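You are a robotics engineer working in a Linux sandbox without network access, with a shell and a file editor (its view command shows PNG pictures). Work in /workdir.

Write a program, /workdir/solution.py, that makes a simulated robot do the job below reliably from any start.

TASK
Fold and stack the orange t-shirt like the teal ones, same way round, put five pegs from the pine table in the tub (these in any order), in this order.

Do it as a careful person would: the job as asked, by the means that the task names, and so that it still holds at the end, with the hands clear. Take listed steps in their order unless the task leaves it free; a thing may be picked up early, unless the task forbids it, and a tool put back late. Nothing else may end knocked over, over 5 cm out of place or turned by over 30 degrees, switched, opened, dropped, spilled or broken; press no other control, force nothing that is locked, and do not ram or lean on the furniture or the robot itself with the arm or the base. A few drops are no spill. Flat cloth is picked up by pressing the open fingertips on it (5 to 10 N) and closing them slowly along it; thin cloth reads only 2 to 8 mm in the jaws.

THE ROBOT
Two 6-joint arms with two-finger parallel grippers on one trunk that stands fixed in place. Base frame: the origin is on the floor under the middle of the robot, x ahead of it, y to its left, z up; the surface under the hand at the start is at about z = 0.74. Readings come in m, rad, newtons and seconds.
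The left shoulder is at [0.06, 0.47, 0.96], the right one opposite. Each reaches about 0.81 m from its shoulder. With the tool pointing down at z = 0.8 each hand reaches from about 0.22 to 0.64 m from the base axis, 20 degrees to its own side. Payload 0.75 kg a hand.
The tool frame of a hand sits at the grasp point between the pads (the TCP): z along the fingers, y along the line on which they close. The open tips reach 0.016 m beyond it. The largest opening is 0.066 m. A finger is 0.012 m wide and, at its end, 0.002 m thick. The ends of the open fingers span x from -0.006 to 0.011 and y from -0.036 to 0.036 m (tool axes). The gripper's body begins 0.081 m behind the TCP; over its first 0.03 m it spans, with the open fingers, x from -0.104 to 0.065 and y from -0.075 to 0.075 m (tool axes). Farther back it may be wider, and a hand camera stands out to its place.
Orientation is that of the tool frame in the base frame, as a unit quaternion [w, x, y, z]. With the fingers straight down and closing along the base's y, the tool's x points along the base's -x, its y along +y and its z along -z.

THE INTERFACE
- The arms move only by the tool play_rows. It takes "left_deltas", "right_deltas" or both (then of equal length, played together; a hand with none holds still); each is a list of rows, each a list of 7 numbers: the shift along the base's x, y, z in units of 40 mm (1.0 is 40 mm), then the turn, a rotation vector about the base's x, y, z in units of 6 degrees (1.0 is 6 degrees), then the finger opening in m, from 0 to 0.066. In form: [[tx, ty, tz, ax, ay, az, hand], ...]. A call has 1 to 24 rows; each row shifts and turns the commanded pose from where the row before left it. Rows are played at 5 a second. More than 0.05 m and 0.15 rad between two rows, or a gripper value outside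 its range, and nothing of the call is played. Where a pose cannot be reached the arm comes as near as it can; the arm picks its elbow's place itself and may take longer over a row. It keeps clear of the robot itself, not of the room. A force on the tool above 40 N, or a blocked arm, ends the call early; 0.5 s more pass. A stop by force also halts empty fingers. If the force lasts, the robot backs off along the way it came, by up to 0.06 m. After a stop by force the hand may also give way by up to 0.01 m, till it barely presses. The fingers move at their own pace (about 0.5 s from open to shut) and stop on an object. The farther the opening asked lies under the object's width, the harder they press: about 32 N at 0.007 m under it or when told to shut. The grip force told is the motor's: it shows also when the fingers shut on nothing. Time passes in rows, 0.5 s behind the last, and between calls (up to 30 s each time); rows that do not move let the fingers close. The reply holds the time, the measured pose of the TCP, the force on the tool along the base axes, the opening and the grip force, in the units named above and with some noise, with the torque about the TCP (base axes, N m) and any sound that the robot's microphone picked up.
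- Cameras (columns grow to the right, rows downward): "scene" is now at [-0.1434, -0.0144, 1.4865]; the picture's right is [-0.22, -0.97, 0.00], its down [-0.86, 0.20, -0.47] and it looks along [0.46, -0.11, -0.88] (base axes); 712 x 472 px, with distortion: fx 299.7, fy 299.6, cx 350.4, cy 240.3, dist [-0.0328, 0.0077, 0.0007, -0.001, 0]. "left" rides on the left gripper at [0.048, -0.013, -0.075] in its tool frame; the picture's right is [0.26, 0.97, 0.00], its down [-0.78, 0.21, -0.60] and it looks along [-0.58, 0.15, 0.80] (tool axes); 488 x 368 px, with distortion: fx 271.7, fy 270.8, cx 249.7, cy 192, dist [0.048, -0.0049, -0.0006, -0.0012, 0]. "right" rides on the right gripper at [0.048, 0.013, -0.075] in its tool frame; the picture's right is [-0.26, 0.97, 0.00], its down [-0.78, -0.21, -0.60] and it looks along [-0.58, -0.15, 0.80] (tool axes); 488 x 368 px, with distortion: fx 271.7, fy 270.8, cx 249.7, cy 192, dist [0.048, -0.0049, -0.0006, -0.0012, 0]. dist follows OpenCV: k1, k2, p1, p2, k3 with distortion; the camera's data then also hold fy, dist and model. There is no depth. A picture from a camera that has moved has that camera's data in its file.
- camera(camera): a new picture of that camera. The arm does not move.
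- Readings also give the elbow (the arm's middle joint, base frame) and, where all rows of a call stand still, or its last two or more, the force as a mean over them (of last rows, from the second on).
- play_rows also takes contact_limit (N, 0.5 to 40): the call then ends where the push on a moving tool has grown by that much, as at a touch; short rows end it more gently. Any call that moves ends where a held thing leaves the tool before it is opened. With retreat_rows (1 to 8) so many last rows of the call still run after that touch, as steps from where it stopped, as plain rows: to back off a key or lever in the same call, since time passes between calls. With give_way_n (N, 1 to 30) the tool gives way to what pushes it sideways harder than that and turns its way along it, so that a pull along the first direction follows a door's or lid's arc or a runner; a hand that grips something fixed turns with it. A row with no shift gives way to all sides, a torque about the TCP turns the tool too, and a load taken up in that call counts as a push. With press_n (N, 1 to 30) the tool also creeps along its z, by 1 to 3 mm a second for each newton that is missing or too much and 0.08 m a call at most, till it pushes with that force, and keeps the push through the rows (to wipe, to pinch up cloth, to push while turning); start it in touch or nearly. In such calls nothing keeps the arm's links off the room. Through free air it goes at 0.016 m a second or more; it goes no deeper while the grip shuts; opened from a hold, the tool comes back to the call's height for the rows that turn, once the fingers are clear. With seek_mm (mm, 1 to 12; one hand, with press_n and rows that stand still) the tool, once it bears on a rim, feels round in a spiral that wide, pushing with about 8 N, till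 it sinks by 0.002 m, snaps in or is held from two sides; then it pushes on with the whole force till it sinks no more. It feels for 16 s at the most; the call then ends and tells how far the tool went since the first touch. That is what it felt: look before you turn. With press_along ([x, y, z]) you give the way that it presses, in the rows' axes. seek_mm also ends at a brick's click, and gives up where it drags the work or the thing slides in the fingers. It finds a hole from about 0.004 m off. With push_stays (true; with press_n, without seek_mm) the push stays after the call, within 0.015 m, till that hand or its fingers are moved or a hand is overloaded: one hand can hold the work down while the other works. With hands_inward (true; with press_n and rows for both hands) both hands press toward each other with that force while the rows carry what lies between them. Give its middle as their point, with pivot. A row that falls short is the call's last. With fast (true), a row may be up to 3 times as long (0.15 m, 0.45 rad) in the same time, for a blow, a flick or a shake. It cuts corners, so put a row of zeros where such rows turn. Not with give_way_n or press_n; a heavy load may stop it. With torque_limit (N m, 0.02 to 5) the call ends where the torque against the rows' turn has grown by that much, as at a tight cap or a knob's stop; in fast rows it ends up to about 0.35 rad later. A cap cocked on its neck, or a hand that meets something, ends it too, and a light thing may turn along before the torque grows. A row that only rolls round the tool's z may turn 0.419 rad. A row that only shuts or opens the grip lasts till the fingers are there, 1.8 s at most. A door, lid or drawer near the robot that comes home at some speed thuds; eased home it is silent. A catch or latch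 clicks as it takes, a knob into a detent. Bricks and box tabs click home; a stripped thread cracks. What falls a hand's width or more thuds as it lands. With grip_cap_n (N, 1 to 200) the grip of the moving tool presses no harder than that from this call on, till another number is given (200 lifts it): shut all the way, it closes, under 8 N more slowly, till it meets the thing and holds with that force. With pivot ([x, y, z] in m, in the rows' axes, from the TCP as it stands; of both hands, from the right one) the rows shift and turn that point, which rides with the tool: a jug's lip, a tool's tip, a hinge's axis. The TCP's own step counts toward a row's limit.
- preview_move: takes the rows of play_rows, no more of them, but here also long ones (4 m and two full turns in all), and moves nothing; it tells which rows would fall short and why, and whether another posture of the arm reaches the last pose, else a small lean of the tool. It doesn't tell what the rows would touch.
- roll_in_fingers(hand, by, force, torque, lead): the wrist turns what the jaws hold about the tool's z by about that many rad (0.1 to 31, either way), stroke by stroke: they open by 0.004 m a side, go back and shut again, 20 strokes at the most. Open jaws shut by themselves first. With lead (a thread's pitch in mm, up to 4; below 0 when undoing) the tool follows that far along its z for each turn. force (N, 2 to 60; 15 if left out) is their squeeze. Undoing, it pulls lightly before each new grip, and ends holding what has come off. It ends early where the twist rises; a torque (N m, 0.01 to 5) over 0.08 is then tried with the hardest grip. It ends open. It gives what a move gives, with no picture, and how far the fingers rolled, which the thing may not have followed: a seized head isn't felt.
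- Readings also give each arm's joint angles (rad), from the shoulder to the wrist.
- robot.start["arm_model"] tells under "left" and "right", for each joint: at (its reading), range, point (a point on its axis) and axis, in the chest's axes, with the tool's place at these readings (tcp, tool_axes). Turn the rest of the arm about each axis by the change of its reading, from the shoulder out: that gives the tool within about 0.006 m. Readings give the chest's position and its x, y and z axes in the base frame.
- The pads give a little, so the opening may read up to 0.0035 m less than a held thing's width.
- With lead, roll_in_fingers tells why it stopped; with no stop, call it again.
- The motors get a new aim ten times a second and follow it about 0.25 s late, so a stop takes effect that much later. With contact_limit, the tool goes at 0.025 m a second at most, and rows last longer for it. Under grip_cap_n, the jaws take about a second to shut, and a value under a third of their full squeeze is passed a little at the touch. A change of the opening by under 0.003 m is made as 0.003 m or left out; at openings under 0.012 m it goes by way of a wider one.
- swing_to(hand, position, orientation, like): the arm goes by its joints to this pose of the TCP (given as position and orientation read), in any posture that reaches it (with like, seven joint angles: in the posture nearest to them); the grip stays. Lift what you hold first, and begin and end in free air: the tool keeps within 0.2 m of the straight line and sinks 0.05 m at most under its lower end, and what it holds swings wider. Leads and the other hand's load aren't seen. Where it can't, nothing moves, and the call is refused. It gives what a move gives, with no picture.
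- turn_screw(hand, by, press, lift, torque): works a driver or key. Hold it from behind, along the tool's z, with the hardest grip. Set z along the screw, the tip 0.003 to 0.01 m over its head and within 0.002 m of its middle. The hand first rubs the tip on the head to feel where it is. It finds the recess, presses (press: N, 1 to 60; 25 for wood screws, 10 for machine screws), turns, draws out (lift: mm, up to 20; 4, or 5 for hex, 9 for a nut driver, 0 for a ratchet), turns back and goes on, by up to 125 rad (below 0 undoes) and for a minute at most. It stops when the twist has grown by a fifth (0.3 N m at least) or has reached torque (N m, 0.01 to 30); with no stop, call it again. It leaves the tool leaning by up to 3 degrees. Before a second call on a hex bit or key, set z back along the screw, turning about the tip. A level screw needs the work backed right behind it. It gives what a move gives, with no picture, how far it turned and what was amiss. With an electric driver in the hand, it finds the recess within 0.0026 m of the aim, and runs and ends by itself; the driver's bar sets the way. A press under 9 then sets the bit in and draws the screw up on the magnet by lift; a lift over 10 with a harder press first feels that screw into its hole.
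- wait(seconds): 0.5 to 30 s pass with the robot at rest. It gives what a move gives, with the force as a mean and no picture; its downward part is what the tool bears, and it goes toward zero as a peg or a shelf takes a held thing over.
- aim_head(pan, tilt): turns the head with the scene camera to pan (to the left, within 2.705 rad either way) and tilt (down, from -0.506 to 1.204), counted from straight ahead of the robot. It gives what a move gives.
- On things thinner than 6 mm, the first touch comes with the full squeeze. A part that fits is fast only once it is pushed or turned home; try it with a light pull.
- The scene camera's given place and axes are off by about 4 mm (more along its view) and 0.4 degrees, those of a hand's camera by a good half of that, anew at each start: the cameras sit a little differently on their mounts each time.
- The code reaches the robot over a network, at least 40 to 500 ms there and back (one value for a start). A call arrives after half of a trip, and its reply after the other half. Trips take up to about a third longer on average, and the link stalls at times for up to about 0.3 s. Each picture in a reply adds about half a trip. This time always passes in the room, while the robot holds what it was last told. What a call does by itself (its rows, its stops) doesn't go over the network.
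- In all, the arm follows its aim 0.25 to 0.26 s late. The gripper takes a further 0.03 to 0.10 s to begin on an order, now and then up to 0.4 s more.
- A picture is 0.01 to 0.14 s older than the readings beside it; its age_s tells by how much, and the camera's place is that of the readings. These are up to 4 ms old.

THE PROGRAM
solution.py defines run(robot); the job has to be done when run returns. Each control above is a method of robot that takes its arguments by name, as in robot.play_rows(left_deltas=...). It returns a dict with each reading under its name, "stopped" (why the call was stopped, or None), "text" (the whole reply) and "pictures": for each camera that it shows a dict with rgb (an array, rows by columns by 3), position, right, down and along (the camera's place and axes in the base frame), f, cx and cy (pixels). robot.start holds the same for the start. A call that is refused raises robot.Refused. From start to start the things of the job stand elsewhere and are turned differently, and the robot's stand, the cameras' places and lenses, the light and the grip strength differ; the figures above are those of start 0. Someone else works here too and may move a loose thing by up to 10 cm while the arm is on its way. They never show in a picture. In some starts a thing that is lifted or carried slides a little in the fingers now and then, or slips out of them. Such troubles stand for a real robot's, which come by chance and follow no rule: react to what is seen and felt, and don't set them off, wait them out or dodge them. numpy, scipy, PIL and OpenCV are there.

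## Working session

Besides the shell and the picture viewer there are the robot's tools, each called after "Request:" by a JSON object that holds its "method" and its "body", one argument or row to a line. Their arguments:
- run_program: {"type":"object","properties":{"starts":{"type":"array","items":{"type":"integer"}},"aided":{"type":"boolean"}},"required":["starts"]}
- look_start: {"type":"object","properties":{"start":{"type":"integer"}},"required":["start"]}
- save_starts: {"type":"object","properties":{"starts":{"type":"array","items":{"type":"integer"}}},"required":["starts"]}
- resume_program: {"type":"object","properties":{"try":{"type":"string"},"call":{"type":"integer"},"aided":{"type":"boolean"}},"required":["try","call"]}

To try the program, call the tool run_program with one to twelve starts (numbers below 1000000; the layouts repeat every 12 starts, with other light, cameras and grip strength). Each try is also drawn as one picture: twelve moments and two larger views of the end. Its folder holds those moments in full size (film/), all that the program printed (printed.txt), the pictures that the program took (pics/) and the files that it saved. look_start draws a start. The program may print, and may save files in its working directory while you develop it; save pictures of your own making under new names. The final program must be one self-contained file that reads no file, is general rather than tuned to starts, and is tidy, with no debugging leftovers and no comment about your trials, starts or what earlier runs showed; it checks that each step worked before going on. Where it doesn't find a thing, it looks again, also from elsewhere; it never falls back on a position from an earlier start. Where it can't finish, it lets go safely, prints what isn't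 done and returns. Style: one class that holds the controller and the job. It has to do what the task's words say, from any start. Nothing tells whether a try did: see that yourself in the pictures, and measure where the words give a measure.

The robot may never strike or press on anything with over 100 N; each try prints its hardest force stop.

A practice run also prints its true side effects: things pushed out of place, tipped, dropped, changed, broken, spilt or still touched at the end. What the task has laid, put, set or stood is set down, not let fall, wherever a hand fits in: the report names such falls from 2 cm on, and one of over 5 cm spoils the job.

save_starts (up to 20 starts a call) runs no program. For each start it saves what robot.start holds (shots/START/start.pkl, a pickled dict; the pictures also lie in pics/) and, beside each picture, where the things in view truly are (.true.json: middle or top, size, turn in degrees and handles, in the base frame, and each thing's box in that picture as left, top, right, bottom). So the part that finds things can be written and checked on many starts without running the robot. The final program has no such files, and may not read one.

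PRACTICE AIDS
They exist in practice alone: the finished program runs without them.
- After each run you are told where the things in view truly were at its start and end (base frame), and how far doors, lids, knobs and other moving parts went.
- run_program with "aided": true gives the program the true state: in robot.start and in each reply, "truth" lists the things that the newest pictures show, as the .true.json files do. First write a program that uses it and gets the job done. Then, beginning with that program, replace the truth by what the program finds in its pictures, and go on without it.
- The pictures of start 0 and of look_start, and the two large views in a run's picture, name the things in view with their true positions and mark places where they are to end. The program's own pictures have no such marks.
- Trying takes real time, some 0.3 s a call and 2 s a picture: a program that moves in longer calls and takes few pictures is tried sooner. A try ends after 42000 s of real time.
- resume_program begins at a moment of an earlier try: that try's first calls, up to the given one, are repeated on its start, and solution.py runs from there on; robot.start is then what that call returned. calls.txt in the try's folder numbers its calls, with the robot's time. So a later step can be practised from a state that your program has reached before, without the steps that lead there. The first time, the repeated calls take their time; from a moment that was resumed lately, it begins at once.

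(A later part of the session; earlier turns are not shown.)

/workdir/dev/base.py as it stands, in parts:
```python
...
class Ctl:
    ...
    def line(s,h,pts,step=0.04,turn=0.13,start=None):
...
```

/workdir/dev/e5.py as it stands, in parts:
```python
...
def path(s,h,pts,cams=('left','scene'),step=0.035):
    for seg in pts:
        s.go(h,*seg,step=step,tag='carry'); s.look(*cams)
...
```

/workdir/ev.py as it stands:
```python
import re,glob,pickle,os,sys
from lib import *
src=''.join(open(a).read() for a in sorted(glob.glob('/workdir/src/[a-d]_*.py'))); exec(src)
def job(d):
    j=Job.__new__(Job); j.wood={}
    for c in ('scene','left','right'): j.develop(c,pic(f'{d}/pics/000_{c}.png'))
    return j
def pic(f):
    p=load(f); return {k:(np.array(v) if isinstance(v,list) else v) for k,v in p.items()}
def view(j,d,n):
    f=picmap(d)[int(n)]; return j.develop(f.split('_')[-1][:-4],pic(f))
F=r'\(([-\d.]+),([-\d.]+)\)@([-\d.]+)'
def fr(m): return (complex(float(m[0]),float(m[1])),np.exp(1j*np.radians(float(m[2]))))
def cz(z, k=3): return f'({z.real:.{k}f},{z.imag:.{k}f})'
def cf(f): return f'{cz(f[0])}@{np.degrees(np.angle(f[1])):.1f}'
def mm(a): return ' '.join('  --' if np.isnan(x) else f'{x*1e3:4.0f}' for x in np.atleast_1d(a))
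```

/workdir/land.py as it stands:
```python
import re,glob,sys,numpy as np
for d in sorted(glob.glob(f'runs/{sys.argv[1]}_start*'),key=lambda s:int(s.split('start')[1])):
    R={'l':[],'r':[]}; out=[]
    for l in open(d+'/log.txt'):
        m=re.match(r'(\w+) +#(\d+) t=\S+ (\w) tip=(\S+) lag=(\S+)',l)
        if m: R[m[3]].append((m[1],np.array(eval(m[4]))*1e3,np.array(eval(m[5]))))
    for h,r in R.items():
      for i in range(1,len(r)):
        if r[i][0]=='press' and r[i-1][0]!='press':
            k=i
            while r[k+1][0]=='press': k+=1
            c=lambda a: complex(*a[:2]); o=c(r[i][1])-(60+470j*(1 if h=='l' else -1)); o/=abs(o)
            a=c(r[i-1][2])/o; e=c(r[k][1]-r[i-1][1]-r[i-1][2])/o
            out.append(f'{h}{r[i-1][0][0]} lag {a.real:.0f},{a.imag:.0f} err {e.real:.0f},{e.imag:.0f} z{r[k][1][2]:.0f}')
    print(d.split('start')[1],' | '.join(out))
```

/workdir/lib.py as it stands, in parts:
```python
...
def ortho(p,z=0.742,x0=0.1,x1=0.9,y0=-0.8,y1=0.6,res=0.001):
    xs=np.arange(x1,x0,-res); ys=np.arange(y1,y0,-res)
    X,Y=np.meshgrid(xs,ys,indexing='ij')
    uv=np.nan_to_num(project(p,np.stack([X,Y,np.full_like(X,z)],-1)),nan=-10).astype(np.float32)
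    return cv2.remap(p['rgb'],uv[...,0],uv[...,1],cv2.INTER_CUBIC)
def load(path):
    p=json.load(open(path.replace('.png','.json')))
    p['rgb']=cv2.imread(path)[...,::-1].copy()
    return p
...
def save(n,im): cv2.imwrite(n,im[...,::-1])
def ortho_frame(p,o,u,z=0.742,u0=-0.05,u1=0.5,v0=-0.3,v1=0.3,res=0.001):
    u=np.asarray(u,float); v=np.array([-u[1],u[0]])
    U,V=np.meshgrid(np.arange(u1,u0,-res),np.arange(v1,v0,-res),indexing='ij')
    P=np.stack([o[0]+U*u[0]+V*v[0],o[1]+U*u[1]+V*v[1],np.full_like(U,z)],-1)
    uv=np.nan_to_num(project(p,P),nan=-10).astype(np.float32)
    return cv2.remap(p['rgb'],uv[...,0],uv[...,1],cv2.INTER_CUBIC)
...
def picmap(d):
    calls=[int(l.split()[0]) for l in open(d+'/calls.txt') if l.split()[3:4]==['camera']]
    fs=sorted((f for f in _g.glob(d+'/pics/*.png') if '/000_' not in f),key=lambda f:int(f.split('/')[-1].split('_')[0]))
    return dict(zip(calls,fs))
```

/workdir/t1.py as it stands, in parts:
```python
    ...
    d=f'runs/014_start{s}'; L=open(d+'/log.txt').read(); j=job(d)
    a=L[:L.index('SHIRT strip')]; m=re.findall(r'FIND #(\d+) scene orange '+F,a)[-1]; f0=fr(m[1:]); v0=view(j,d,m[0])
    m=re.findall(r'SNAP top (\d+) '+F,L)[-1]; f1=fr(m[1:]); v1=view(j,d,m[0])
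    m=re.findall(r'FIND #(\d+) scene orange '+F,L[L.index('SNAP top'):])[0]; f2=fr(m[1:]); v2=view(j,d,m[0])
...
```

View /tmp/a.png

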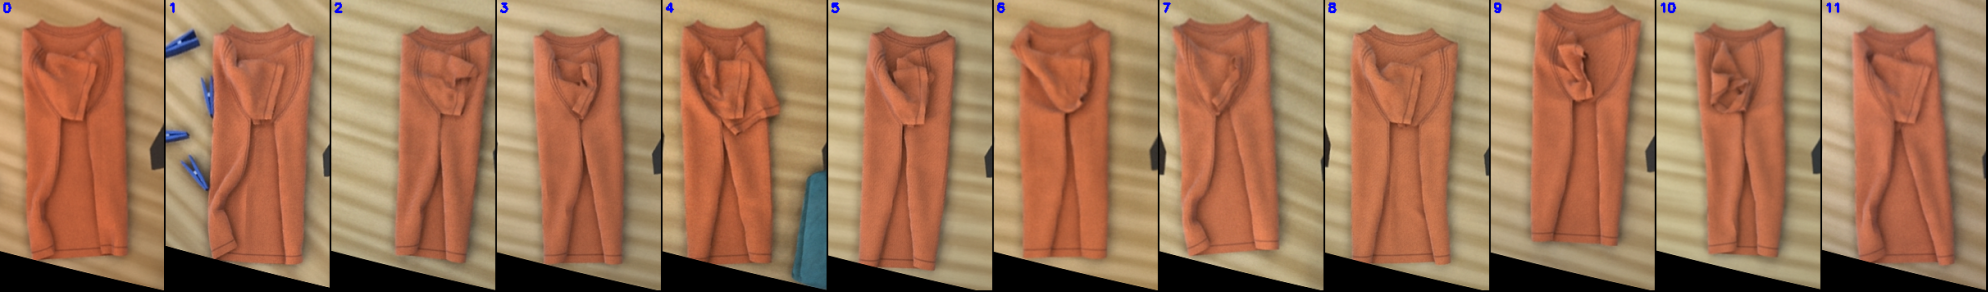

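View /tmp/b.png

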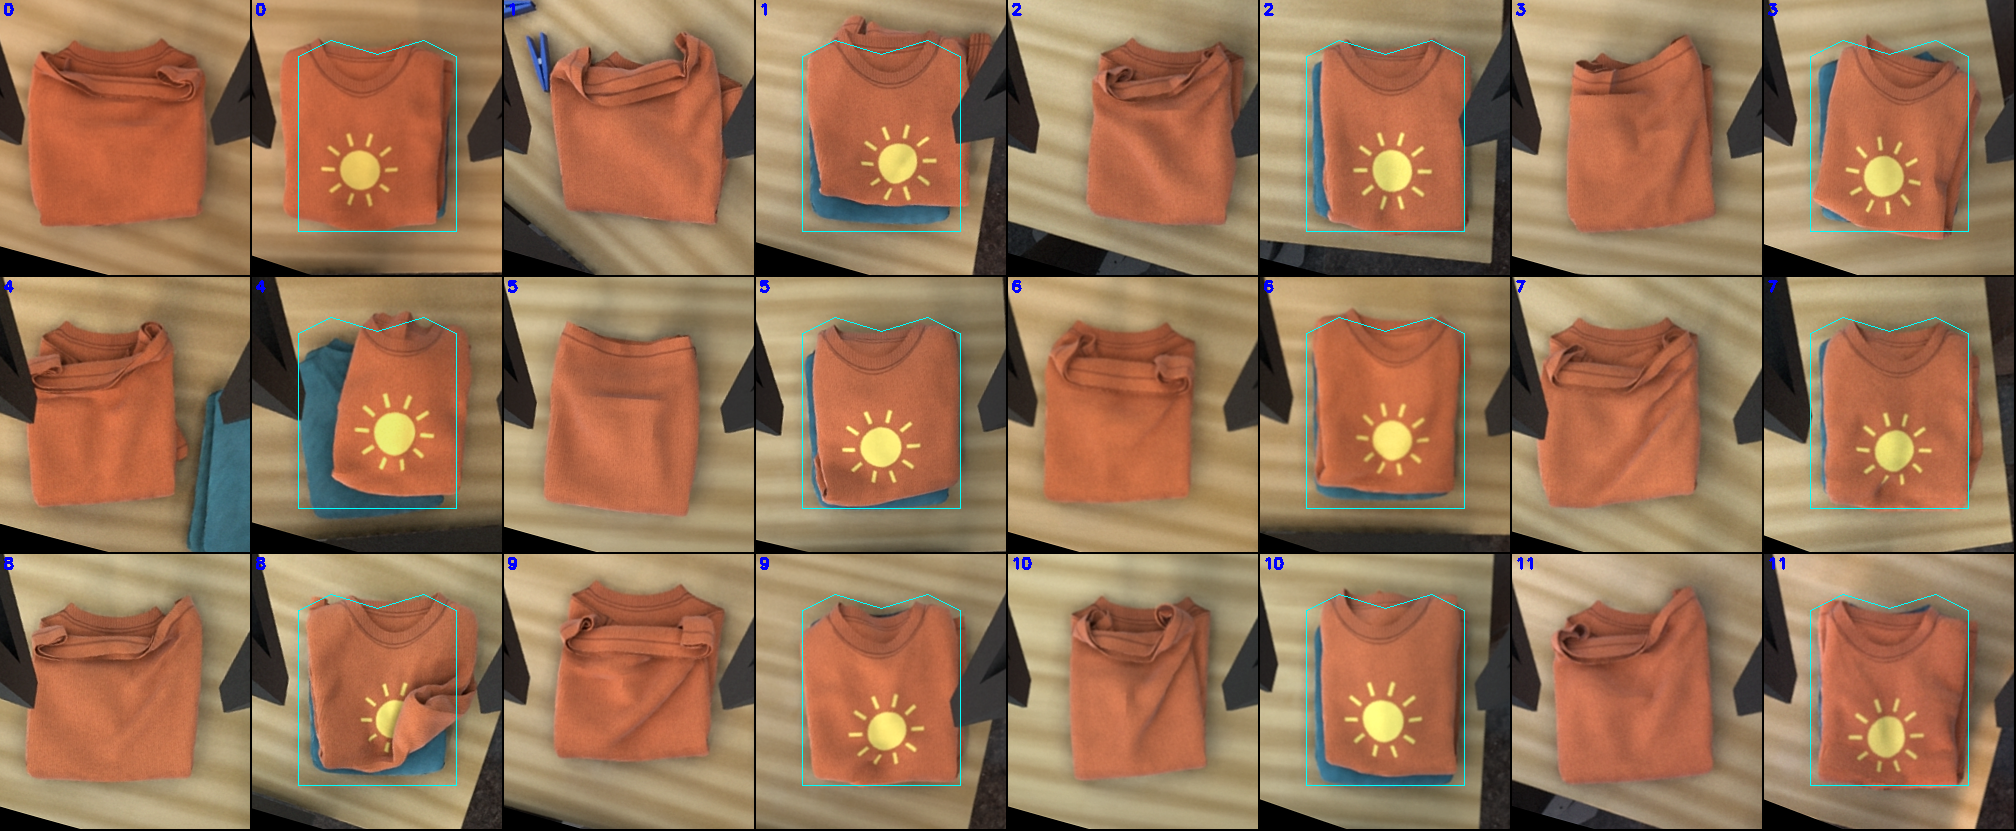

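```bash
cd /workdir && cat > rep.py <<'E'
# compact report of a run's logs: rep.py prefix what
import re,glob,sys,numpy as np
P=lambda l:[np.array(eval(x)) for x in re.findall(r'\([-\d.]+,[-\d.]+,[-\d.]+\)',l)]
i=lambda *a:','.join(f'{x*1e3:.0f}' for x in a)
for d in sorted(glob.glob(f'runs/{sys.argv[1]}_start*'),key=lambda s:int(s.split('start')[1])):
    L=open(d+'/log.txt').read().split('\n'); n=d.split('start')[1]; g=lambda k:[l for l in L if k in l]; out=[]
    try:
      if sys.argv[2]=='end':
        c=np.array(P(g('CORNERS end')[-1])); pl=max(g('PILE'),key=lambda l:P(l)[0][2]); p=P(pl)[0]; s=g('SHIRT end')[-1]; o=P(s)
        z=(c[:,0]-p[0]+1j*(c[:,1]-p[1]))*np.exp(-1j*np.radians(float(pl.split()[-1]))); u=np.sort(z.real); v=np.sort(z.imag)
        near,far=z[np.argsort(z.real)[:2]],z[np.argsort(z.real)[2:]]
        out=[f'pile {i(p[0]-.3375,p[1])} {pl.split()[-1]}','edges near/far/r/l',i(u[:2].mean()+.1145,u[2:].mean()-.1,v[:2].mean()+.0945,v[2:].mean()-.0945),f'rot {np.degrees(np.angle(far.mean()-near.mean())):.0f}','size',i(u[2:].mean()-u[:2].mean(),v[2:].mean()-v[:2].mean()),'top',i(float(s.split('top ')[1].split()[0])-.042),'hem-neck',i(o[0][0]-o[4][0],o[1][0]-o[4][0]),'neck v',i(o[4][1]-p[1]),'|',g('scene orange')[-1].split(')')[-1]]
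      if sys.argv[2]=='grip':
        cur={'l':None,'r':None}
        for l in L:
            m=re.match(r'(\w+) +#(\d+) t=\S+ (\w) .* o=([\d.]+) g=([-\d.]+)',l)
            if not m: continue
            f,_,h,o,gf=m.groups()
            if 'peg' in f: break
            if float(o)<9.9 and (cur[h] or f=='pinch'):
                if cur[h] is None: cur[h]=[h]; out.append(cur[h])
                if f=='pinch': cur[h].append(f'{o}/{gf}')
            else: cur[h]=None
        out=[c[0]+'>'.join(c[1:]) for c in out]
      if sys.argv[2]=='top':
        s=g('SHIRT strip')[-1]; t=g('SHIRT top')[-1]; k=g('SHIRT packet')[-1]; a,b,c=P(s),P(t),P(k)
        out=['true',i(*(b[4]-a[4])[:2]),'seen',g('SNAP top')[-1].split('drift')[1],re.findall(r'\[.*\]',[l for l in g('PEEK') if 'scene' in l][0])[0],'neck',i(*a[4][:2]),'| hem-neck',i(*(c[0]-c[4])[:2]),i(*(c[1]-c[4])[:2]),'neck',i(*c[4][:2]),'corners',*[i(*x[:2]) for x in P(g('CORNERS packet')[-1])]]
      if sys.argv[2]=='side':
        for k,l in enumerate(L):
            if 'SHIRT laid' in l: out.append('| z'+re.findall(r'tip=\[.*?,.*?,(.*?)\]',L[k+1])[0][3:]+'/'+re.findall(r'tip=\[.*?,.*?,(.*?)\]',L[k+2])[0][3:]+' o'+re.findall(r' o=([\d.]+)',L[k+2])[0])
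            if 'SHIRT side' in l or 'SHIRT slid' in l:
                f=[x for x in L[k-2:k] if 'FIND' in x][-1]; o=P(l); out+=[l.split()[1][:2],re.findall(r'\[.*\]',f)[0].replace('.0','').replace(' ',''),'hem',i(o[0][1],o[1][1]),'cuff',i(o[3][1],o[2][1]),'neck',i(*o[4][:2])]
    except Exception as e: out.append(repr(e))
    print(n,*out)
E
for w in end top side grip; do python3 rep.py 016 $w; done; python3 land.py 016 | sed 's/lag [-0-9,]* //g' | head -4
```

```text
0 pile 7,-7 1.1 edges near/far/r/l 16,-3,16,17 rot -3 size 195,190 top 35 hem-neck -5,-11 neck v 25 |  [7.0, -8.0] 0.75 0.65
1 pile -4,10 2.1 edges near/far/r/l 39,33,-29,-40 rot -9 size 208,178 top 36 hem-neck 28,16 neck v -10 |  [15.0, -23.0] 0.66 0.26
2 pile 9,1 1.4 edges near/far/r/l 11,-3,-3,-28 rot 2 size 201,163 top 41 hem-neck -29,-42 neck v -6 |  [5.0, -7.0] 0.68 0.29
3 pile 8,-1 1.5 edges near/far/r/l 12,-22,1,-22 rot -12 size 181,166 top 39 hem-neck 6,-55 neck v -20 |  [-10.0, -10.0] 0.56 0.45
4 pile -28,16 4.8 edges near/far/r/l 50,34,-15,-78 rot -14 size 198,126 top 42 hem-neck -41,-32 neck v -43 |    FIND #98 scene orange None 0.29 0.47
5 pile -16,8 3.4 edges near/far/r/l 34,11,-0,-26 rot -1 size 192,163 top 49 hem-neck -50,-1 neck v 5 |  [-5.0, -19.0] 0.54 0.42
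6 pile -10,-4 0.9 edges near/far/r/l 28,9,7,-13 rot -0 size 195,169 top 46 hem-neck 1,-20 neck v -10 |  [-1.0, -14.0] 0.57 0.50
7 pile 13,-1 1.0 edges near/far/r/l 4,-9,7,-22 rot -2 size 202,160 top 49 hem-neck -32,-29 neck v -2 |  [-1.0, -7.0] 0.72 0.29
8 pile -3,17 1.2 edges near/far/r/l 56,9,-12,-23 rot 2 size 167,178 top 64 hem-neck 0,-4 neck v -19 |    FIND #101 scene orange None 0.63 0.18
9 pile 12,-4 2.0 edges near/far/r/l 8,-19,1,-7 rot 1 size 187,181 top 38 hem-neck -23,-17 neck v 6 |  [-9.0, -13.0] 0.65 0.47
10 pile -8,3 0.8 edges near/far/r/l 34,11,3,-23 rot -1 size 191,163 top 40 hem-neck -15,-33 neck v 4 |  [-7.0, -14.0] 0.59 0.31
11 pile 6,2 0.9 edges near/far/r/l 4,-8,5,-11 rot -3 size 202,173 top 40 hem-neck 11,-16 neck v 8 |    FIND #95 scene orange None 0.86 0.16
0 true -20,-31 seen  (-20,-29) [9, 22] neck 443,-3 | hem-neck -42,-44 -12,57 neck 440,-8 corners 245,-101 432,-100 436,78 236,85
1 true -17,-24 seen  (0,-15) [0, 4] neck 433,15 | hem-neck 33,-21 -6,82 neck 417,-12 corners 234,-82 441,-65 416,110 240,97
2 true -24,-2 seen  (-21,-2) [6, 22] neck 451,-3 | hem-neck -23,-51 -42,72 neck 443,-10 corners 241,-74 436,-91 439,81 243,79
3 true -15,-23 seen  (-12,-18) [5, 12] neck 444,4 | hem-neck 14,-44 -27,68 neck 432,-9 corners 246,-87 461,-60 430,69 235,77
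4 true -9,-31 seen  (-15,-25) [8, 23] neck 438,5 | hem-neck -24,-48 -55,69 neck 435,-0 corners 239,-72 450,-55 431,80 233,83
5 true 1,-25 seen  (-1,-21) [13, 23] neck 435,-1 | hem-neck -20,-64 6,62 neck 424,-5 corners 428,-77 442,73 236,86 226,-78
6 true -15,-17 seen  (-15,-15) [10, 23] neck 441,4 | hem-neck -66,-43 -27,46 neck 434,-4 corners 237,-79 423,-93 448,51 233,85
7 true -30,-21 seen  (-27,-21) [8, 15] neck 456,1 | hem-neck -29,-64 -23,53 neck 444,-6 corners 243,-78 434,-98 439,75 240,86
8 true -7,-10 seen  (-11,-12) [9, 22] neck 429,11 | hem-neck 17,-75 -41,63 neck 426,14 corners 236,-82 451,-75 419,102 233,106
9 true -41,-9 seen  (-34,-10) [9, 21] neck 457,6 | hem-neck -66,-68 -51,61 neck 442,2 corners 252,-91 426,-103 441,83 239,87
10 true -13,-22 seen  (-16,-17) [3, 21] neck 443,-2 | hem-neck -28,-34 -26,62 neck 436,-11 corners 244,-74 428,-89 431,79 233,80
11 true -24,9 seen  (-24,7) [12, 14] neck 441,-7 | hem-neck 23,-40 -35,72 neck 434,-13 corners 240,-84 460,-71 432,76 237,82
0 | z19/08 o12.2 si [-2,-10,0] hem -52,159 cuff 42,245 neck 443,-7 | z27/29 o12.0 si [-2,-11,-18] hem -50,68 cuff 39,-38 neck 445,-3
1 | z16/12 o10.4 si [-10,10,0] hem -82,171 cuff 46,252 neck 429,17 | z26/28 o12.1 si [-0,-14,-11] hem -63,71 cuff 20,-23 neck 432,9
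2 | z13/22 o7.5 si [-21,-11,0] hem -54,166 cuff 86,252 neck 449,2 sl [-13,-19,0] hem -56,165 cuff 80,252 neck 449,-1 | z28/31 o7.8 si [-9,-22,-20] hem -54,55 cuff 74,-52 neck 451,-4
3 | z18/1 o7.3 si [-15,-11,0] hem -61,164 cuff 84,250 neck 437,1 sl [-12,-11,0] hem -62,164 cuff 81,251 neck 441,-0 | z29/31 o8.3 si [-12,-10,-16] hem -61,60 cuff 58,-18 neck 444,2
4 | z14/15 o12.2 si [-22,1,0] hem -57,168 cuff -79,258 neck 435,6 sl [-20,-1,0] hem -55,168 cuff -79,258 neck 435,6 | z28/33 o11.8 si [-16,1,-16] hem -58,70 cuff -89,-23 neck 437,5
5 | z11/21 o11.8 si [-16,-15,0] hem -40,166 cuff -16,254 neck 433,2 | z28/29 o12.0 si [-12,-9,0] hem -49,64 cuff -33,-11 neck 435,-1
6 | z13/19 o8.4 si [-9,-7,0] hem -61,163 cuff 41,250 neck 437,-2 | z25/28 o8.1 si [-11,-8,-22] hem -53,53 cuff 41,-39 neck 441,4
7 | z18/15 o8.3 si [-9,-20,0] hem -58,164 cuff 72,253 neck 451,2 | z26/3 o7.7 si [-8,-11,-25] hem -64,63 cuff 67,-25 neck 455,3
8 | z19/09 o12.5 si [14,-7,0] hem -81,172 cuff 42,256 neck 429,3 | z27/3 o12.0 si [3,-6,-10] hem -69,88 cuff 37,-15 neck 428,14
9 | z18/18 o12.3 si [-0,-12,0] hem -77,166 cuff 46,257 neck 452,7 sl [0,-10,0] hem -80,164 cuff 42,255 neck 452,6 | z29/31 o12.0 si [0,-14,0] hem -75,66 cuff 28,18 neck 456,8
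10 | z17/23 o8.1 si [-19,-13,0] hem -48,166 cuff 89,250 neck 439,-0 sl [-15,-16,0] hem -46,166 cuff 87,250 neck 440,-1 | z28/29 o8.4 si [-11,-21,-16] hem -47,46 cuff 72,18 neck 444,-5
11 | z1/21 o7.8 si [-23,28,0] hem -86,165 cuff 90,247 neck 435,-6 | z29/29 o8.4 si [-17,8,-10] hem -70,68 cuff 47,-54 neck 443,-7
0 r4.4/6>3.2/32>3.2/32 r4.4/11>3.6/32>3.6/32 l3.4/32>3.4/32 r4.8/22>4.6/22 r8.4/4>3.2/32>3.2/32
1 r5.0/5>5.0/5>3.8/23>3.8/23 r3.1/23>3.1/23 l0.0/18>0.0/18 r0.0/18>0.0/18 l0.0/17>0.0/17 r4.9/23>4.9/23 l0.0/18>0.0/18 r6.8/15>6.7/14 l7.4/4>5.2/15>5.2/15 r7.0/3>4.9/15>4.5/15 r8.8/7>3.6/23>3.4/23
2 r4.8/6>3.7/25>3.7/25 r3.7/7>3.1/23>3.1/22 l3.7/22>3.7/22 r3.4/27>3.4/27 r3.7/28>3.4/26
3 r4.3/6>4.3/6>3.3/27>3.3/27 r4.0/8>4.0/7>3.0/28>3.0/27 l3.3/20>3.3/20 r6.3/22>5.9/21 r5.9/18>5.3/18
4 r3.8/23>3.8/23 r4.2/8>3.8/17>3.8/17 l4.8/23>4.8/23 r6.1/12>4.8/23 r7.4/11>6.4/14>6.4/14
5 r3.5/9>2.9/33>2.9/33 r3.4/33>3.4/32 l5.0/29>5.0/29 r3.5/33>3.5/33 r8.0/9>5.0/34>4.9/33
6 r4.3/9>3.2/28>3.2/28 r4.3/9>3.5/28>3.5/28 l3.5/28>3.5/28 r8.6/5>6.5/18>4.9/28 r6.5/6>3.2/28>3.2/28
7 r3.4/33>3.4/32 r3.1/32>3.1/32 l3.2/32>3.2/32 r4.3/32>4.1/32 r8.5/4>8.3/4>3.6/32>3.4/32
8 r3.5/31>3.5/31 r3.2/31>3.2/31 l4.2/31>4.2/31 r4.8/20>4.6/20 r3.4/31>3.2/31
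9 r3.6/33>3.6/33 r3.6/11>3.1/33>3.1/32 l3.4/26>3.4/26 r8.4/5>8.4/5>6.7/16>4.8/33 r3.4/20>3.4/20
10 r3.6/27>3.6/27 r2.5/8>2.2/27>2.2/27 l7.5/4>4.3/9>3.5/24>3.5/24 r8.0/4>6.0/14>4.2/27 r2.9/27>2.7/27
11 r3.6/20>3.6/20 r3.3/32>3.3/32 l6.2/4>3.9/24>3.9/24 r7.3/6>5.7/22>5.3/22 r4.3/31>4.2/32
0 lp err 1,-1 z15 | rp err 4,-2 z2 | rp err 8,-4 z5 | rs err 0,0 z11 | rs err -4,1 z4 | rp err -2,0 z12 | rp err -3,-1 z5
1 lp err -0,0 z85 | lp err -0,0 z40 | lp err -0,0 z39 | lp err 7,-1 z15 | rp err 1,0 z-0 | rp err 4,2 z5 | rs err -0,1 z9 | rs err -7,0 z3 | rp err -10,1 z23 | rs err 1,1 z11 | rs err 1,-2 z2 | rp err -3,2 z10 | rs err 3,2 z13 | rs err -1,-1 z2 | rp err -2,2 z7 | rs err 2,2 z14 | rp err 5,1 z7 | rp err -5,2 z7
2 lp err 3,3 z16 | rp err 1,-1 z0 | rs err 1,1 z0 | rs err 1,-1 z3 | rp err 5,0 z1 | rs err 1,0 z6 | rs err -5,1 z1 | rp err 3,-1 z11 | rp err -9,-1 z5
3 lp err -0,-1 z15 | rp err 6,-1 z2 | rs err -5,0 z3 | rp err 6,-2 z6 | rs err 0,0 z11 | rs err 1,2 z6 | rp err 2,-1 z13 | rp err -5,3 z6
```

```bash
cd /workdir && cat > laid.py <<'E'
import sys; sys.path.insert(0,'/workdir')
from ev import *
ims=[]; k=int(sys.argv[3])
for n in sys.argv[2].split(','):
    d=f'runs/{sys.argv[1]}_start{n}'; L=open(d+'/log.txt').read(); m=re.findall(r'SNAP laid (\d+) '+F,L)[k]; pm=picmap(d); f=fr(m[1:]); col=[]
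    for c in (int(m[0]),min(x for x in pm if x>int(m[0]))):
        im=ortho_frame(load(pm[c]),[f[0].real,f[0].imag],[f[1].real,f[1].imag],0.746,0.1,0.52,-0.17,0.17,0.0014); im=np.clip(im*(200/np.percentile(im[...,0],90)),0,255).astype(np.uint8)
        for v in (-.0945,0,.0945): cv2.line(im,(int((.17-v)/.0014),285),(int((.17-v)/.0014),300),(0,255,255))
        cv2.putText(im,n,(4,16),0,0.6,(0,255,0),2); col.append(im)
    ims.append(np.vstack(col))
save('/tmp/a.png',np.hstack(ims))
E
python3 laid.py 016 0,4,5,9,8,2,10,11 0; grep -A8 -m1 "^lay_over" runs/016_start4/log.txt | cut -c1-150; grep -A7 -m1 "^lay_over" runs/016_start9/log.txt | cut -c1-150
```

```text
lay_over  #10 t=16/137 r tip=[0.548,-0.259,0.014] lag=[5,-3,4] L=0 F=[3,1,-8] o=3.8 g=23 
lay_over  #11 t=19/205 r tip=[0.538,-0.054,0.015] lag=[7,0,5] L=34 F=[-12,-14,6] o=3.5 g=24 
   SNAP laid 12 (0.214,-0.093)@5.7
   SHIRT laid own (0.018,-0.076,0.020) (-0.000,0.160,0.002) (0.343,0.254,0.001) (0.366,0.011,0.043) neck (0.434,0.004,0.002) top 0.045 mid (0.236,0.03
lay_over  #13 t=21/245 r tip=[0.538,-0.054,0.014] lag=[7,-1,8] L=34 F=[0,-1,-1] o=12.2 g=0 
lay_over  #14 t=22/272 r tip=[0.547,-0.007,0.015] lag=[8,2,10] L=42 F=[-13,-18,7] o=12.2 g=0 
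lay_over  #15 t=24/292 r tip=[0.552,0.002,0.056] lag=[5,2,12] L=43 F=[0,-1,-8] o=20.2 g=0 
park      #16 t=28/327 r tip=[0.26,-0.478,0.29] lag=[0,-2,-10] L=1 F=[2,1,-8] o=65.6 g=0 
   FIND #17 scene orange (0.214,-0.101)@6.4 mid (0.550,-0.063) [-22.0, 1.0, 0.0] 0.78 0.74
lay_over  #12 t=16/137 r tip=[0.538,-0.255,0.014] lag=[7,1,4] L=1 F=[1,0,-8] o=3.6 g=33 
lay_over  #13 t=19/203 r tip=[0.535,-0.051,0.016] lag=[6,2,4] L=34 F=[-16,-20,6] o=3.4 g=33 
   SNAP laid 14 (0.197,-0.089)@5.6
   SHIRT laid own (0.028,-0.079,0.016) (0.014,0.161,0.002) (0.359,0.251,0.002) (0.374,-0.003,0.045) neck (0.448,0.001,0.002) top 0.046 mid (0.250,0.02
lay_over  #15 t=21/235 r tip=[0.535,-0.049,0.018] lag=[5,1,4] L=34 F=[-14,-18,2] o=12.3 g=0 
lay_over  #16 t=22/256 r tip=[0.543,-0.002,0.018] lag=[7,3,5] L=42 F=[-14,-20,8] o=12.3 g=0 
lay_over  #17 t=23/277 r tip=[0.544,0.007,0.055] lag=[8,4,12] L=43 F=[1,0,-8] o=20.2 g=0 
park      #18 t=28/280 r tip=[0.256,-0.482,0.289] lag=[4,2,-9] L=1 F=[2,0,-8] o=66.1 g=0 
```

View /tmp/a.png

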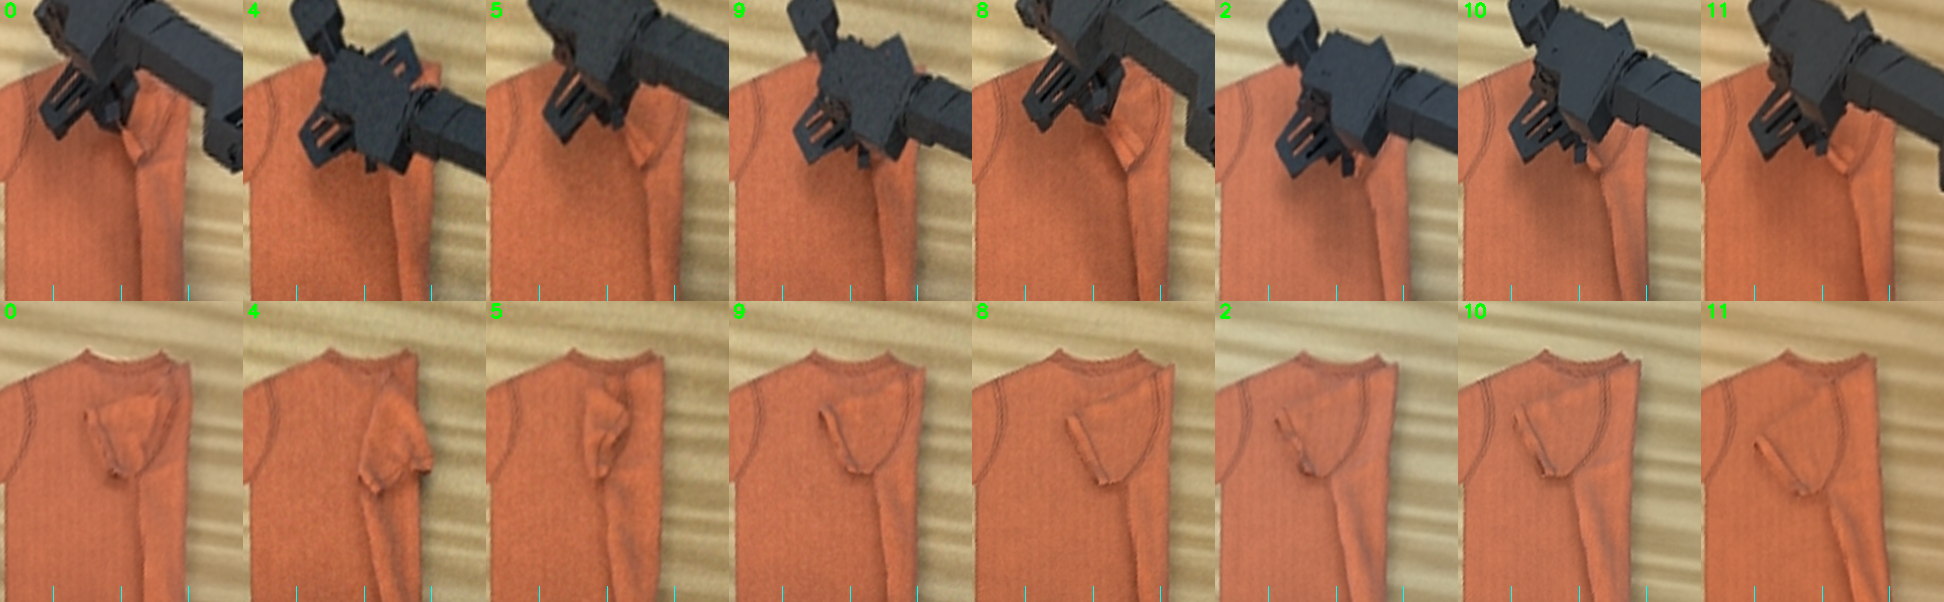

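```bash
cd /workdir && cat > carry.py <<'E'
import sys; sys.path.insert(0,'/workdir')
from ev import *
rows=[]
for n in sys.argv[2].split(','):
    d=f'runs/{sys.argv[1]}_start{n}'; L=open(d+'/log.txt').read(); pm=picmap(d); row=[]
    for m in re.finditer(r'tip=\[([-\d.]+),([-\d.]+),([-\d.]+)\].*\n(?: +!!.*\n)* +SNAP carry (\d+)',L):
        x,y=float(m[1]),float(m[2]); x+=0.08*(len(row)>1)-0.05*(len(row)==0); y+=0.08*(len(row)==1)
        im=ortho(load(pm[int(m[4])]),0.785,x-0.2,x+0.2,y-0.22,y+0.22,0.0022)[:180,:198]; im=np.clip(im*(200/np.percentile(im[...,0],90)),0,255).astype(np.uint8)
        cv2.putText(im,f'{n} h{m[3]}',(4,16),0,0.5,(0,255,0),1); row.append(im)
    rows.append(np.hstack(row))
save('/tmp/a.png',np.vstack([np.hstack(rows[i:i+2]) for i in range(0,len(rows),2)]))
E
python3 carry.py 016 0,1,2,3,4,5,6,7,8,9,10,11
```

```text
(no output)
```

View /tmp/a.png

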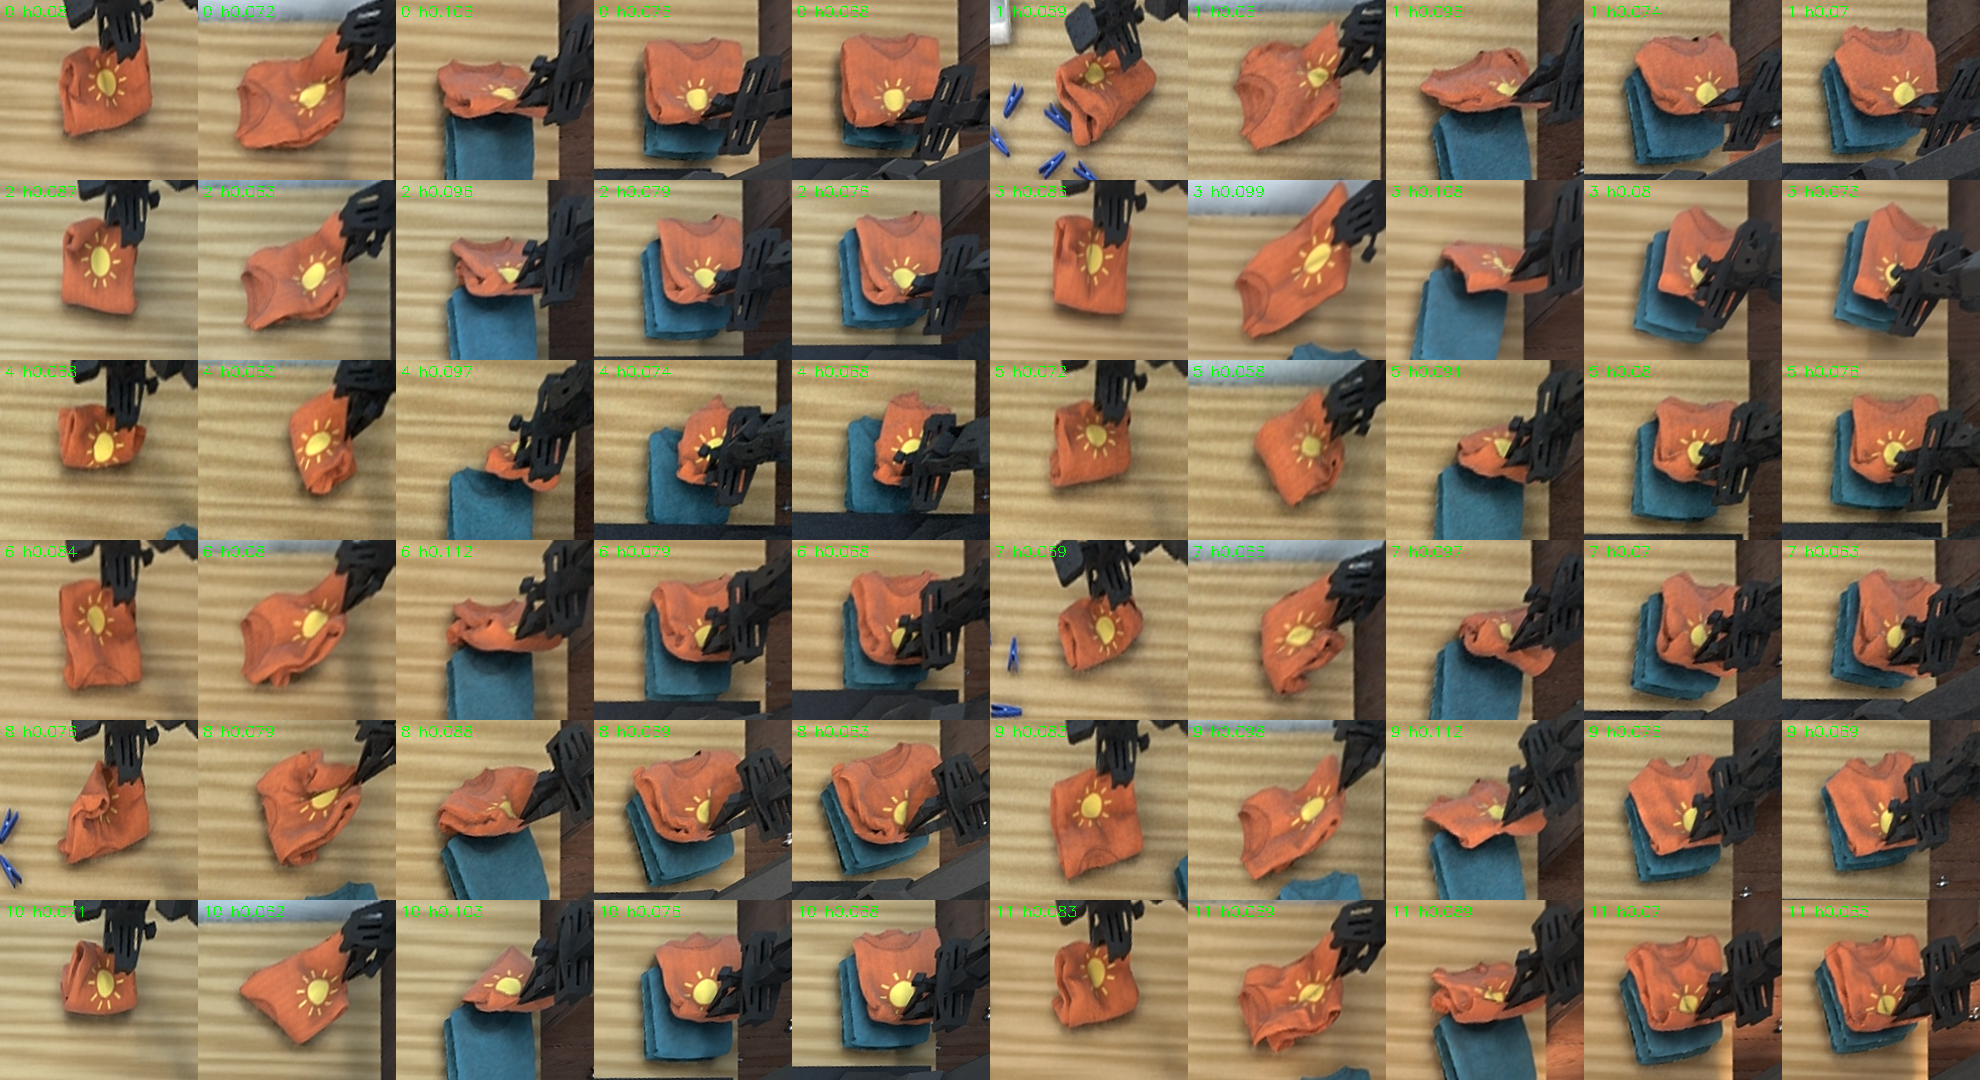

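```bash
cd /workdir && S='s/ t=[0-9/]*//; s/stopped in row \([0-9]*\).*/STOP\1/'; grep "^set_peg\|^store\|tub" runs/016_start0/log.txt | sed "$S" | cut -c1-100 | head -26; echo; grep -h -B1 "stopped" runs/016_start{4,5,8}/log.txt | sed "$S" | cut -c1-110; echo; awk '/SNAP strip/{c++} c==1' runs/016_start1/log.txt | grep -v "^park" | sed "$S" | cut -c1-130 | head -24;  grep "GOAL\|SNAP strip" runs/016_start1/log.txt | paste - -
```

```text
   NOTE #100 scene tub 0.743+0.270j 0.76 1.00
store_peg #109 l tip=[0.731,0.236,0.102] lag=[2,0,-2] L=37 F=[-33,12,1] o=15.8 g=32 
   NOTE #110 tub (1-9j) 10 13
   NOTE #111 scene tub 0.745+0.271j 0.66 0.64
set_peg   #112 l tip=[0.769,0.251,0.065] lag=[-1,3,-10] L=46 F=[-5,0,5] o=15.8 g=31 
set_peg   #113 l tip=[0.768,0.252,0.027] lag=[1,4,-8] L=46 F=[-8,2,6] o=15.8 g=32 
set_peg   #114 l tip=[0.768,0.253,0.017] lag=[1,4,-11] L=46 F=[-27,7,10] o=15.8 g=32 
set_peg   #115 l tip=[0.768,0.253,0.018] lag=[1,4,-12] L=46 F=[-9,3,1] o=25.6 g=0 
set_peg   #116 l tip=[0.741,0.263,0.082] lag=[7,-1,14] L=43 F=[30,-11,-7] o=25.6 g=0 
   NOTE #118 scene tub 0.724+0.276j 0.67 1.00
store_peg #127 l tip=[0.713,0.246,0.085] lag=[4,-4,15] L=33 F=[-30,11,2] o=14.7 g=32 
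   NOTE #128 tub (1-0j) 0 23
store_peg #129 l tip=[0.291,0.499,0.098] lag=[9,1,2] L=1 F=[14,0,-6] o=14.7 g=32 
   NOTE #130 scene tub 0.724+0.276j 0.68 1.00
store_peg #131 l tip=[0.707,0.239,0.086] lag=[10,3,14] L=33 F=[-30,11,1] o=14.7 g=33 
   NOTE #132 tub (1-9j) 4 23
set_peg   #133 l tip=[0.718,0.278,0.038] lag=[8,-2,17] L=33 F=[8,-3,5] o=14.7 g=32 
set_peg   #134 l tip=[0.724,0.277,0.032] lag=[6,-2,14] L=33 F=[-33,8,5] o=14.7 g=33 
set_peg   #135 l tip=[0.725,0.276,0.022] lag=[3,-1,6] L=34 F=[10,-4,9] o=14.7 g=32 
set_peg   #136 l tip=[0.727,0.275,0.025] lag=[2,0,3] L=34 F=[18,-6,-1] o=24.6 g=0 
set_peg   #137 l tip=[0.705,0.284,0.087] lag=[10,-5,31] L=31 F=[28,-10,-5] o=24.8 g=0 
   NOTE #139 scene tub 0.708+0.283j 0.56 1.00
store_peg #148 l tip=[0.701,0.25,0.087] lag=[2,-2,13] L=30 F=[-29,9,2] o=15.5 g=32 
   NOTE #149 tub -7j 3 15
store_peg #150 l tip=[0.291,0.498,0.097] lag=[9,2,3] L=1 F=[14,1,-7] o=15.5 g=32 
   NOTE #151 scene tub 0.708+0.283j 0.57 1.00

press     #59 r tip=[0.281,-0.246,0.015] lag=[-2,-4,-14] L=27 F=[-9,-3,18] o=48.0 g=0 
pinch     #60 l tip=[0.249,-0.128,0.015] lag=[0,0,0] L=26 F=[2,-2,-1] o=36.8 g=0 STOP4
pinch     #60 r tip=[0.28,-0.249,0.007] lag=[0,0,0] L=26 F=[0,0,-2] o=15.7 g=0 STOP4
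--
   NOTE #174 peg 1 (-2-7j)
slide     #175 l tip=[0.73,0.138,0.034] lag=[0,0,0] L=49 F=[8,-4,-1] o=29.5 g=0 STOP13
   !! left hand out of reach, approached as far as the arm can: row 13 (row 13: joint 2 at its end (1 is at th
press     #176 l tip=[0.737,0.139,0.047] lag=[0,0,0] L=51 F=[-10,4,1] o=29.5 g=0 STOP2
--
   NOTE #187 peg 1 (-5-7j)
slide     #188 l tip=[0.745,0.133,0.075] lag=[0,0,0] L=53 F=[14,-8,0] o=29.5 g=0 STOP13
--
take_peg  #172 l tip=[0.578,0.061,0.012] lag=[2,1,8] L=22 F=[-14,11,5] o=48.6 g=0 
take_peg  #173 l tip=[0.581,0.059,0.014] lag=[0,0,0] L=23 F=[-1,2,-1] o=0.0 g=24 STOP3

   SNAP strip 51 (0.274,-0.311)@29.1
pinch     #54 l tip=[0.248,-0.224,0.085] lag=[0,0,0] L=47 F=[1,-4,5] o=50.0 g=0 
pinch     #54 r tip=[0.324,-0.372,0.046] lag=[8,1,-4] L=26 F=[5,-1,6] o=49.7 g=0 
   !! left hand out of reach, approached as far as the arm can: row 1 (row 1: the arm would meet the robot's body; short by 0.04 m
   PEEK #55 left orange 28 [11, 13] (-16.0,-21.4)
   PEEK #56 right orange 28 [14, 14] (-22.4,-2.7)
pinch     #60 l tip=[0.248,-0.224,0.085] lag=[0,0,0] L=47 F=[1,-4,4] o=50.0 g=0 
pinch     #60 r tip=[0.302,-0.378,0.04] lag=[8,4,-1] L=26 F=[4,-1,6] o=49.7 g=0 
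   !! left hand out of reach, approached as far as the arm can: row 1 (row 1: the arm would meet the robot's body; short by 0.045 
press     #64 l tip=[0.248,-0.224,0.085] lag=[0,0,0] L=47 F=[1,-3,5] o=50.0 g=0 
press     #64 r tip=[0.3,-0.377,0.032] lag=[10,3,-1] L=27 F=[-6,-1,7] o=49.7 g=0 
   !! left hand out of reach, approached as far as the arm can: row 1 (row 1: the arm would meet the robot's body; short by 0.019 
press     #65 l tip=[0.248,-0.224,0.085] lag=[0,0,0] L=47 F=[0,-4,5] o=50.0 g=0 
press     #65 r tip=[0.301,-0.377,0.03] lag=[9,3,-1] L=27 F=[0,0,6] o=49.7 g=0 
   !! left hand out of reach, approached as far as the arm can: row 1 (row 1: the arm would meet the robot's body; short by 0.017 
press     #66 l tip=[0.248,-0.224,0.085] lag=[0,0,0] L=47 F=[0,-2,4] o=50.0 g=0 
press     #66 r tip=[0.301,-0.377,0.027] lag=[10,3,-1] L=27 F=[-4,-1,6] o=49.7 g=0 
   !! left hand out of reach, approached as far as the arm can: row 1 (row 1: the arm would meet the robot's body; short by 0.017 
press     #67 l tip=[0.248,-0.224,0.085] lag=[0,0,0] L=47 F=[0,-4,6] o=50.0 g=0 
press     #67 r tip=[0.3,-0.377,0.025] lag=[10,3,-1] L=27 F=[-4,-2,7] o=49.7 g=0 
   !! left hand out of reach, approached as far as the arm can: row 1 (row 1: the arm would meet the robot's body; short by 0.017 
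press     #68 l tip=[0.248,-0.224,0.085] lag=[0,0,0] L=47 F=[1,-4,4] o=50.0 g=0 
press     #68 r tip=[0.3,-0.377,0.023] lag=[10,3,-1] L=27 F=[-2,-2,6] o=49.7 g=0 
   !! left hand out of reach, approached as far as the arm can: row 1 (row 1: the arm would meet the robot's body; short by 0.018 
   GOAL (0.245,-0.200)@11.5	   SNAP strip 51 (0.274,-0.311)@29.1
   GOAL (0.274,-0.215)@29.1	   SNAP strip 92 (0.279,-0.249)@34.5
   GOAL (0.279,-0.215)@34.7	   SNAP strip 129 (0.281,-0.230)@36.3
   GOAL (0.282,-0.215)@36.4	   SNAP strip 160 (0.291,-0.229)@38.1
```

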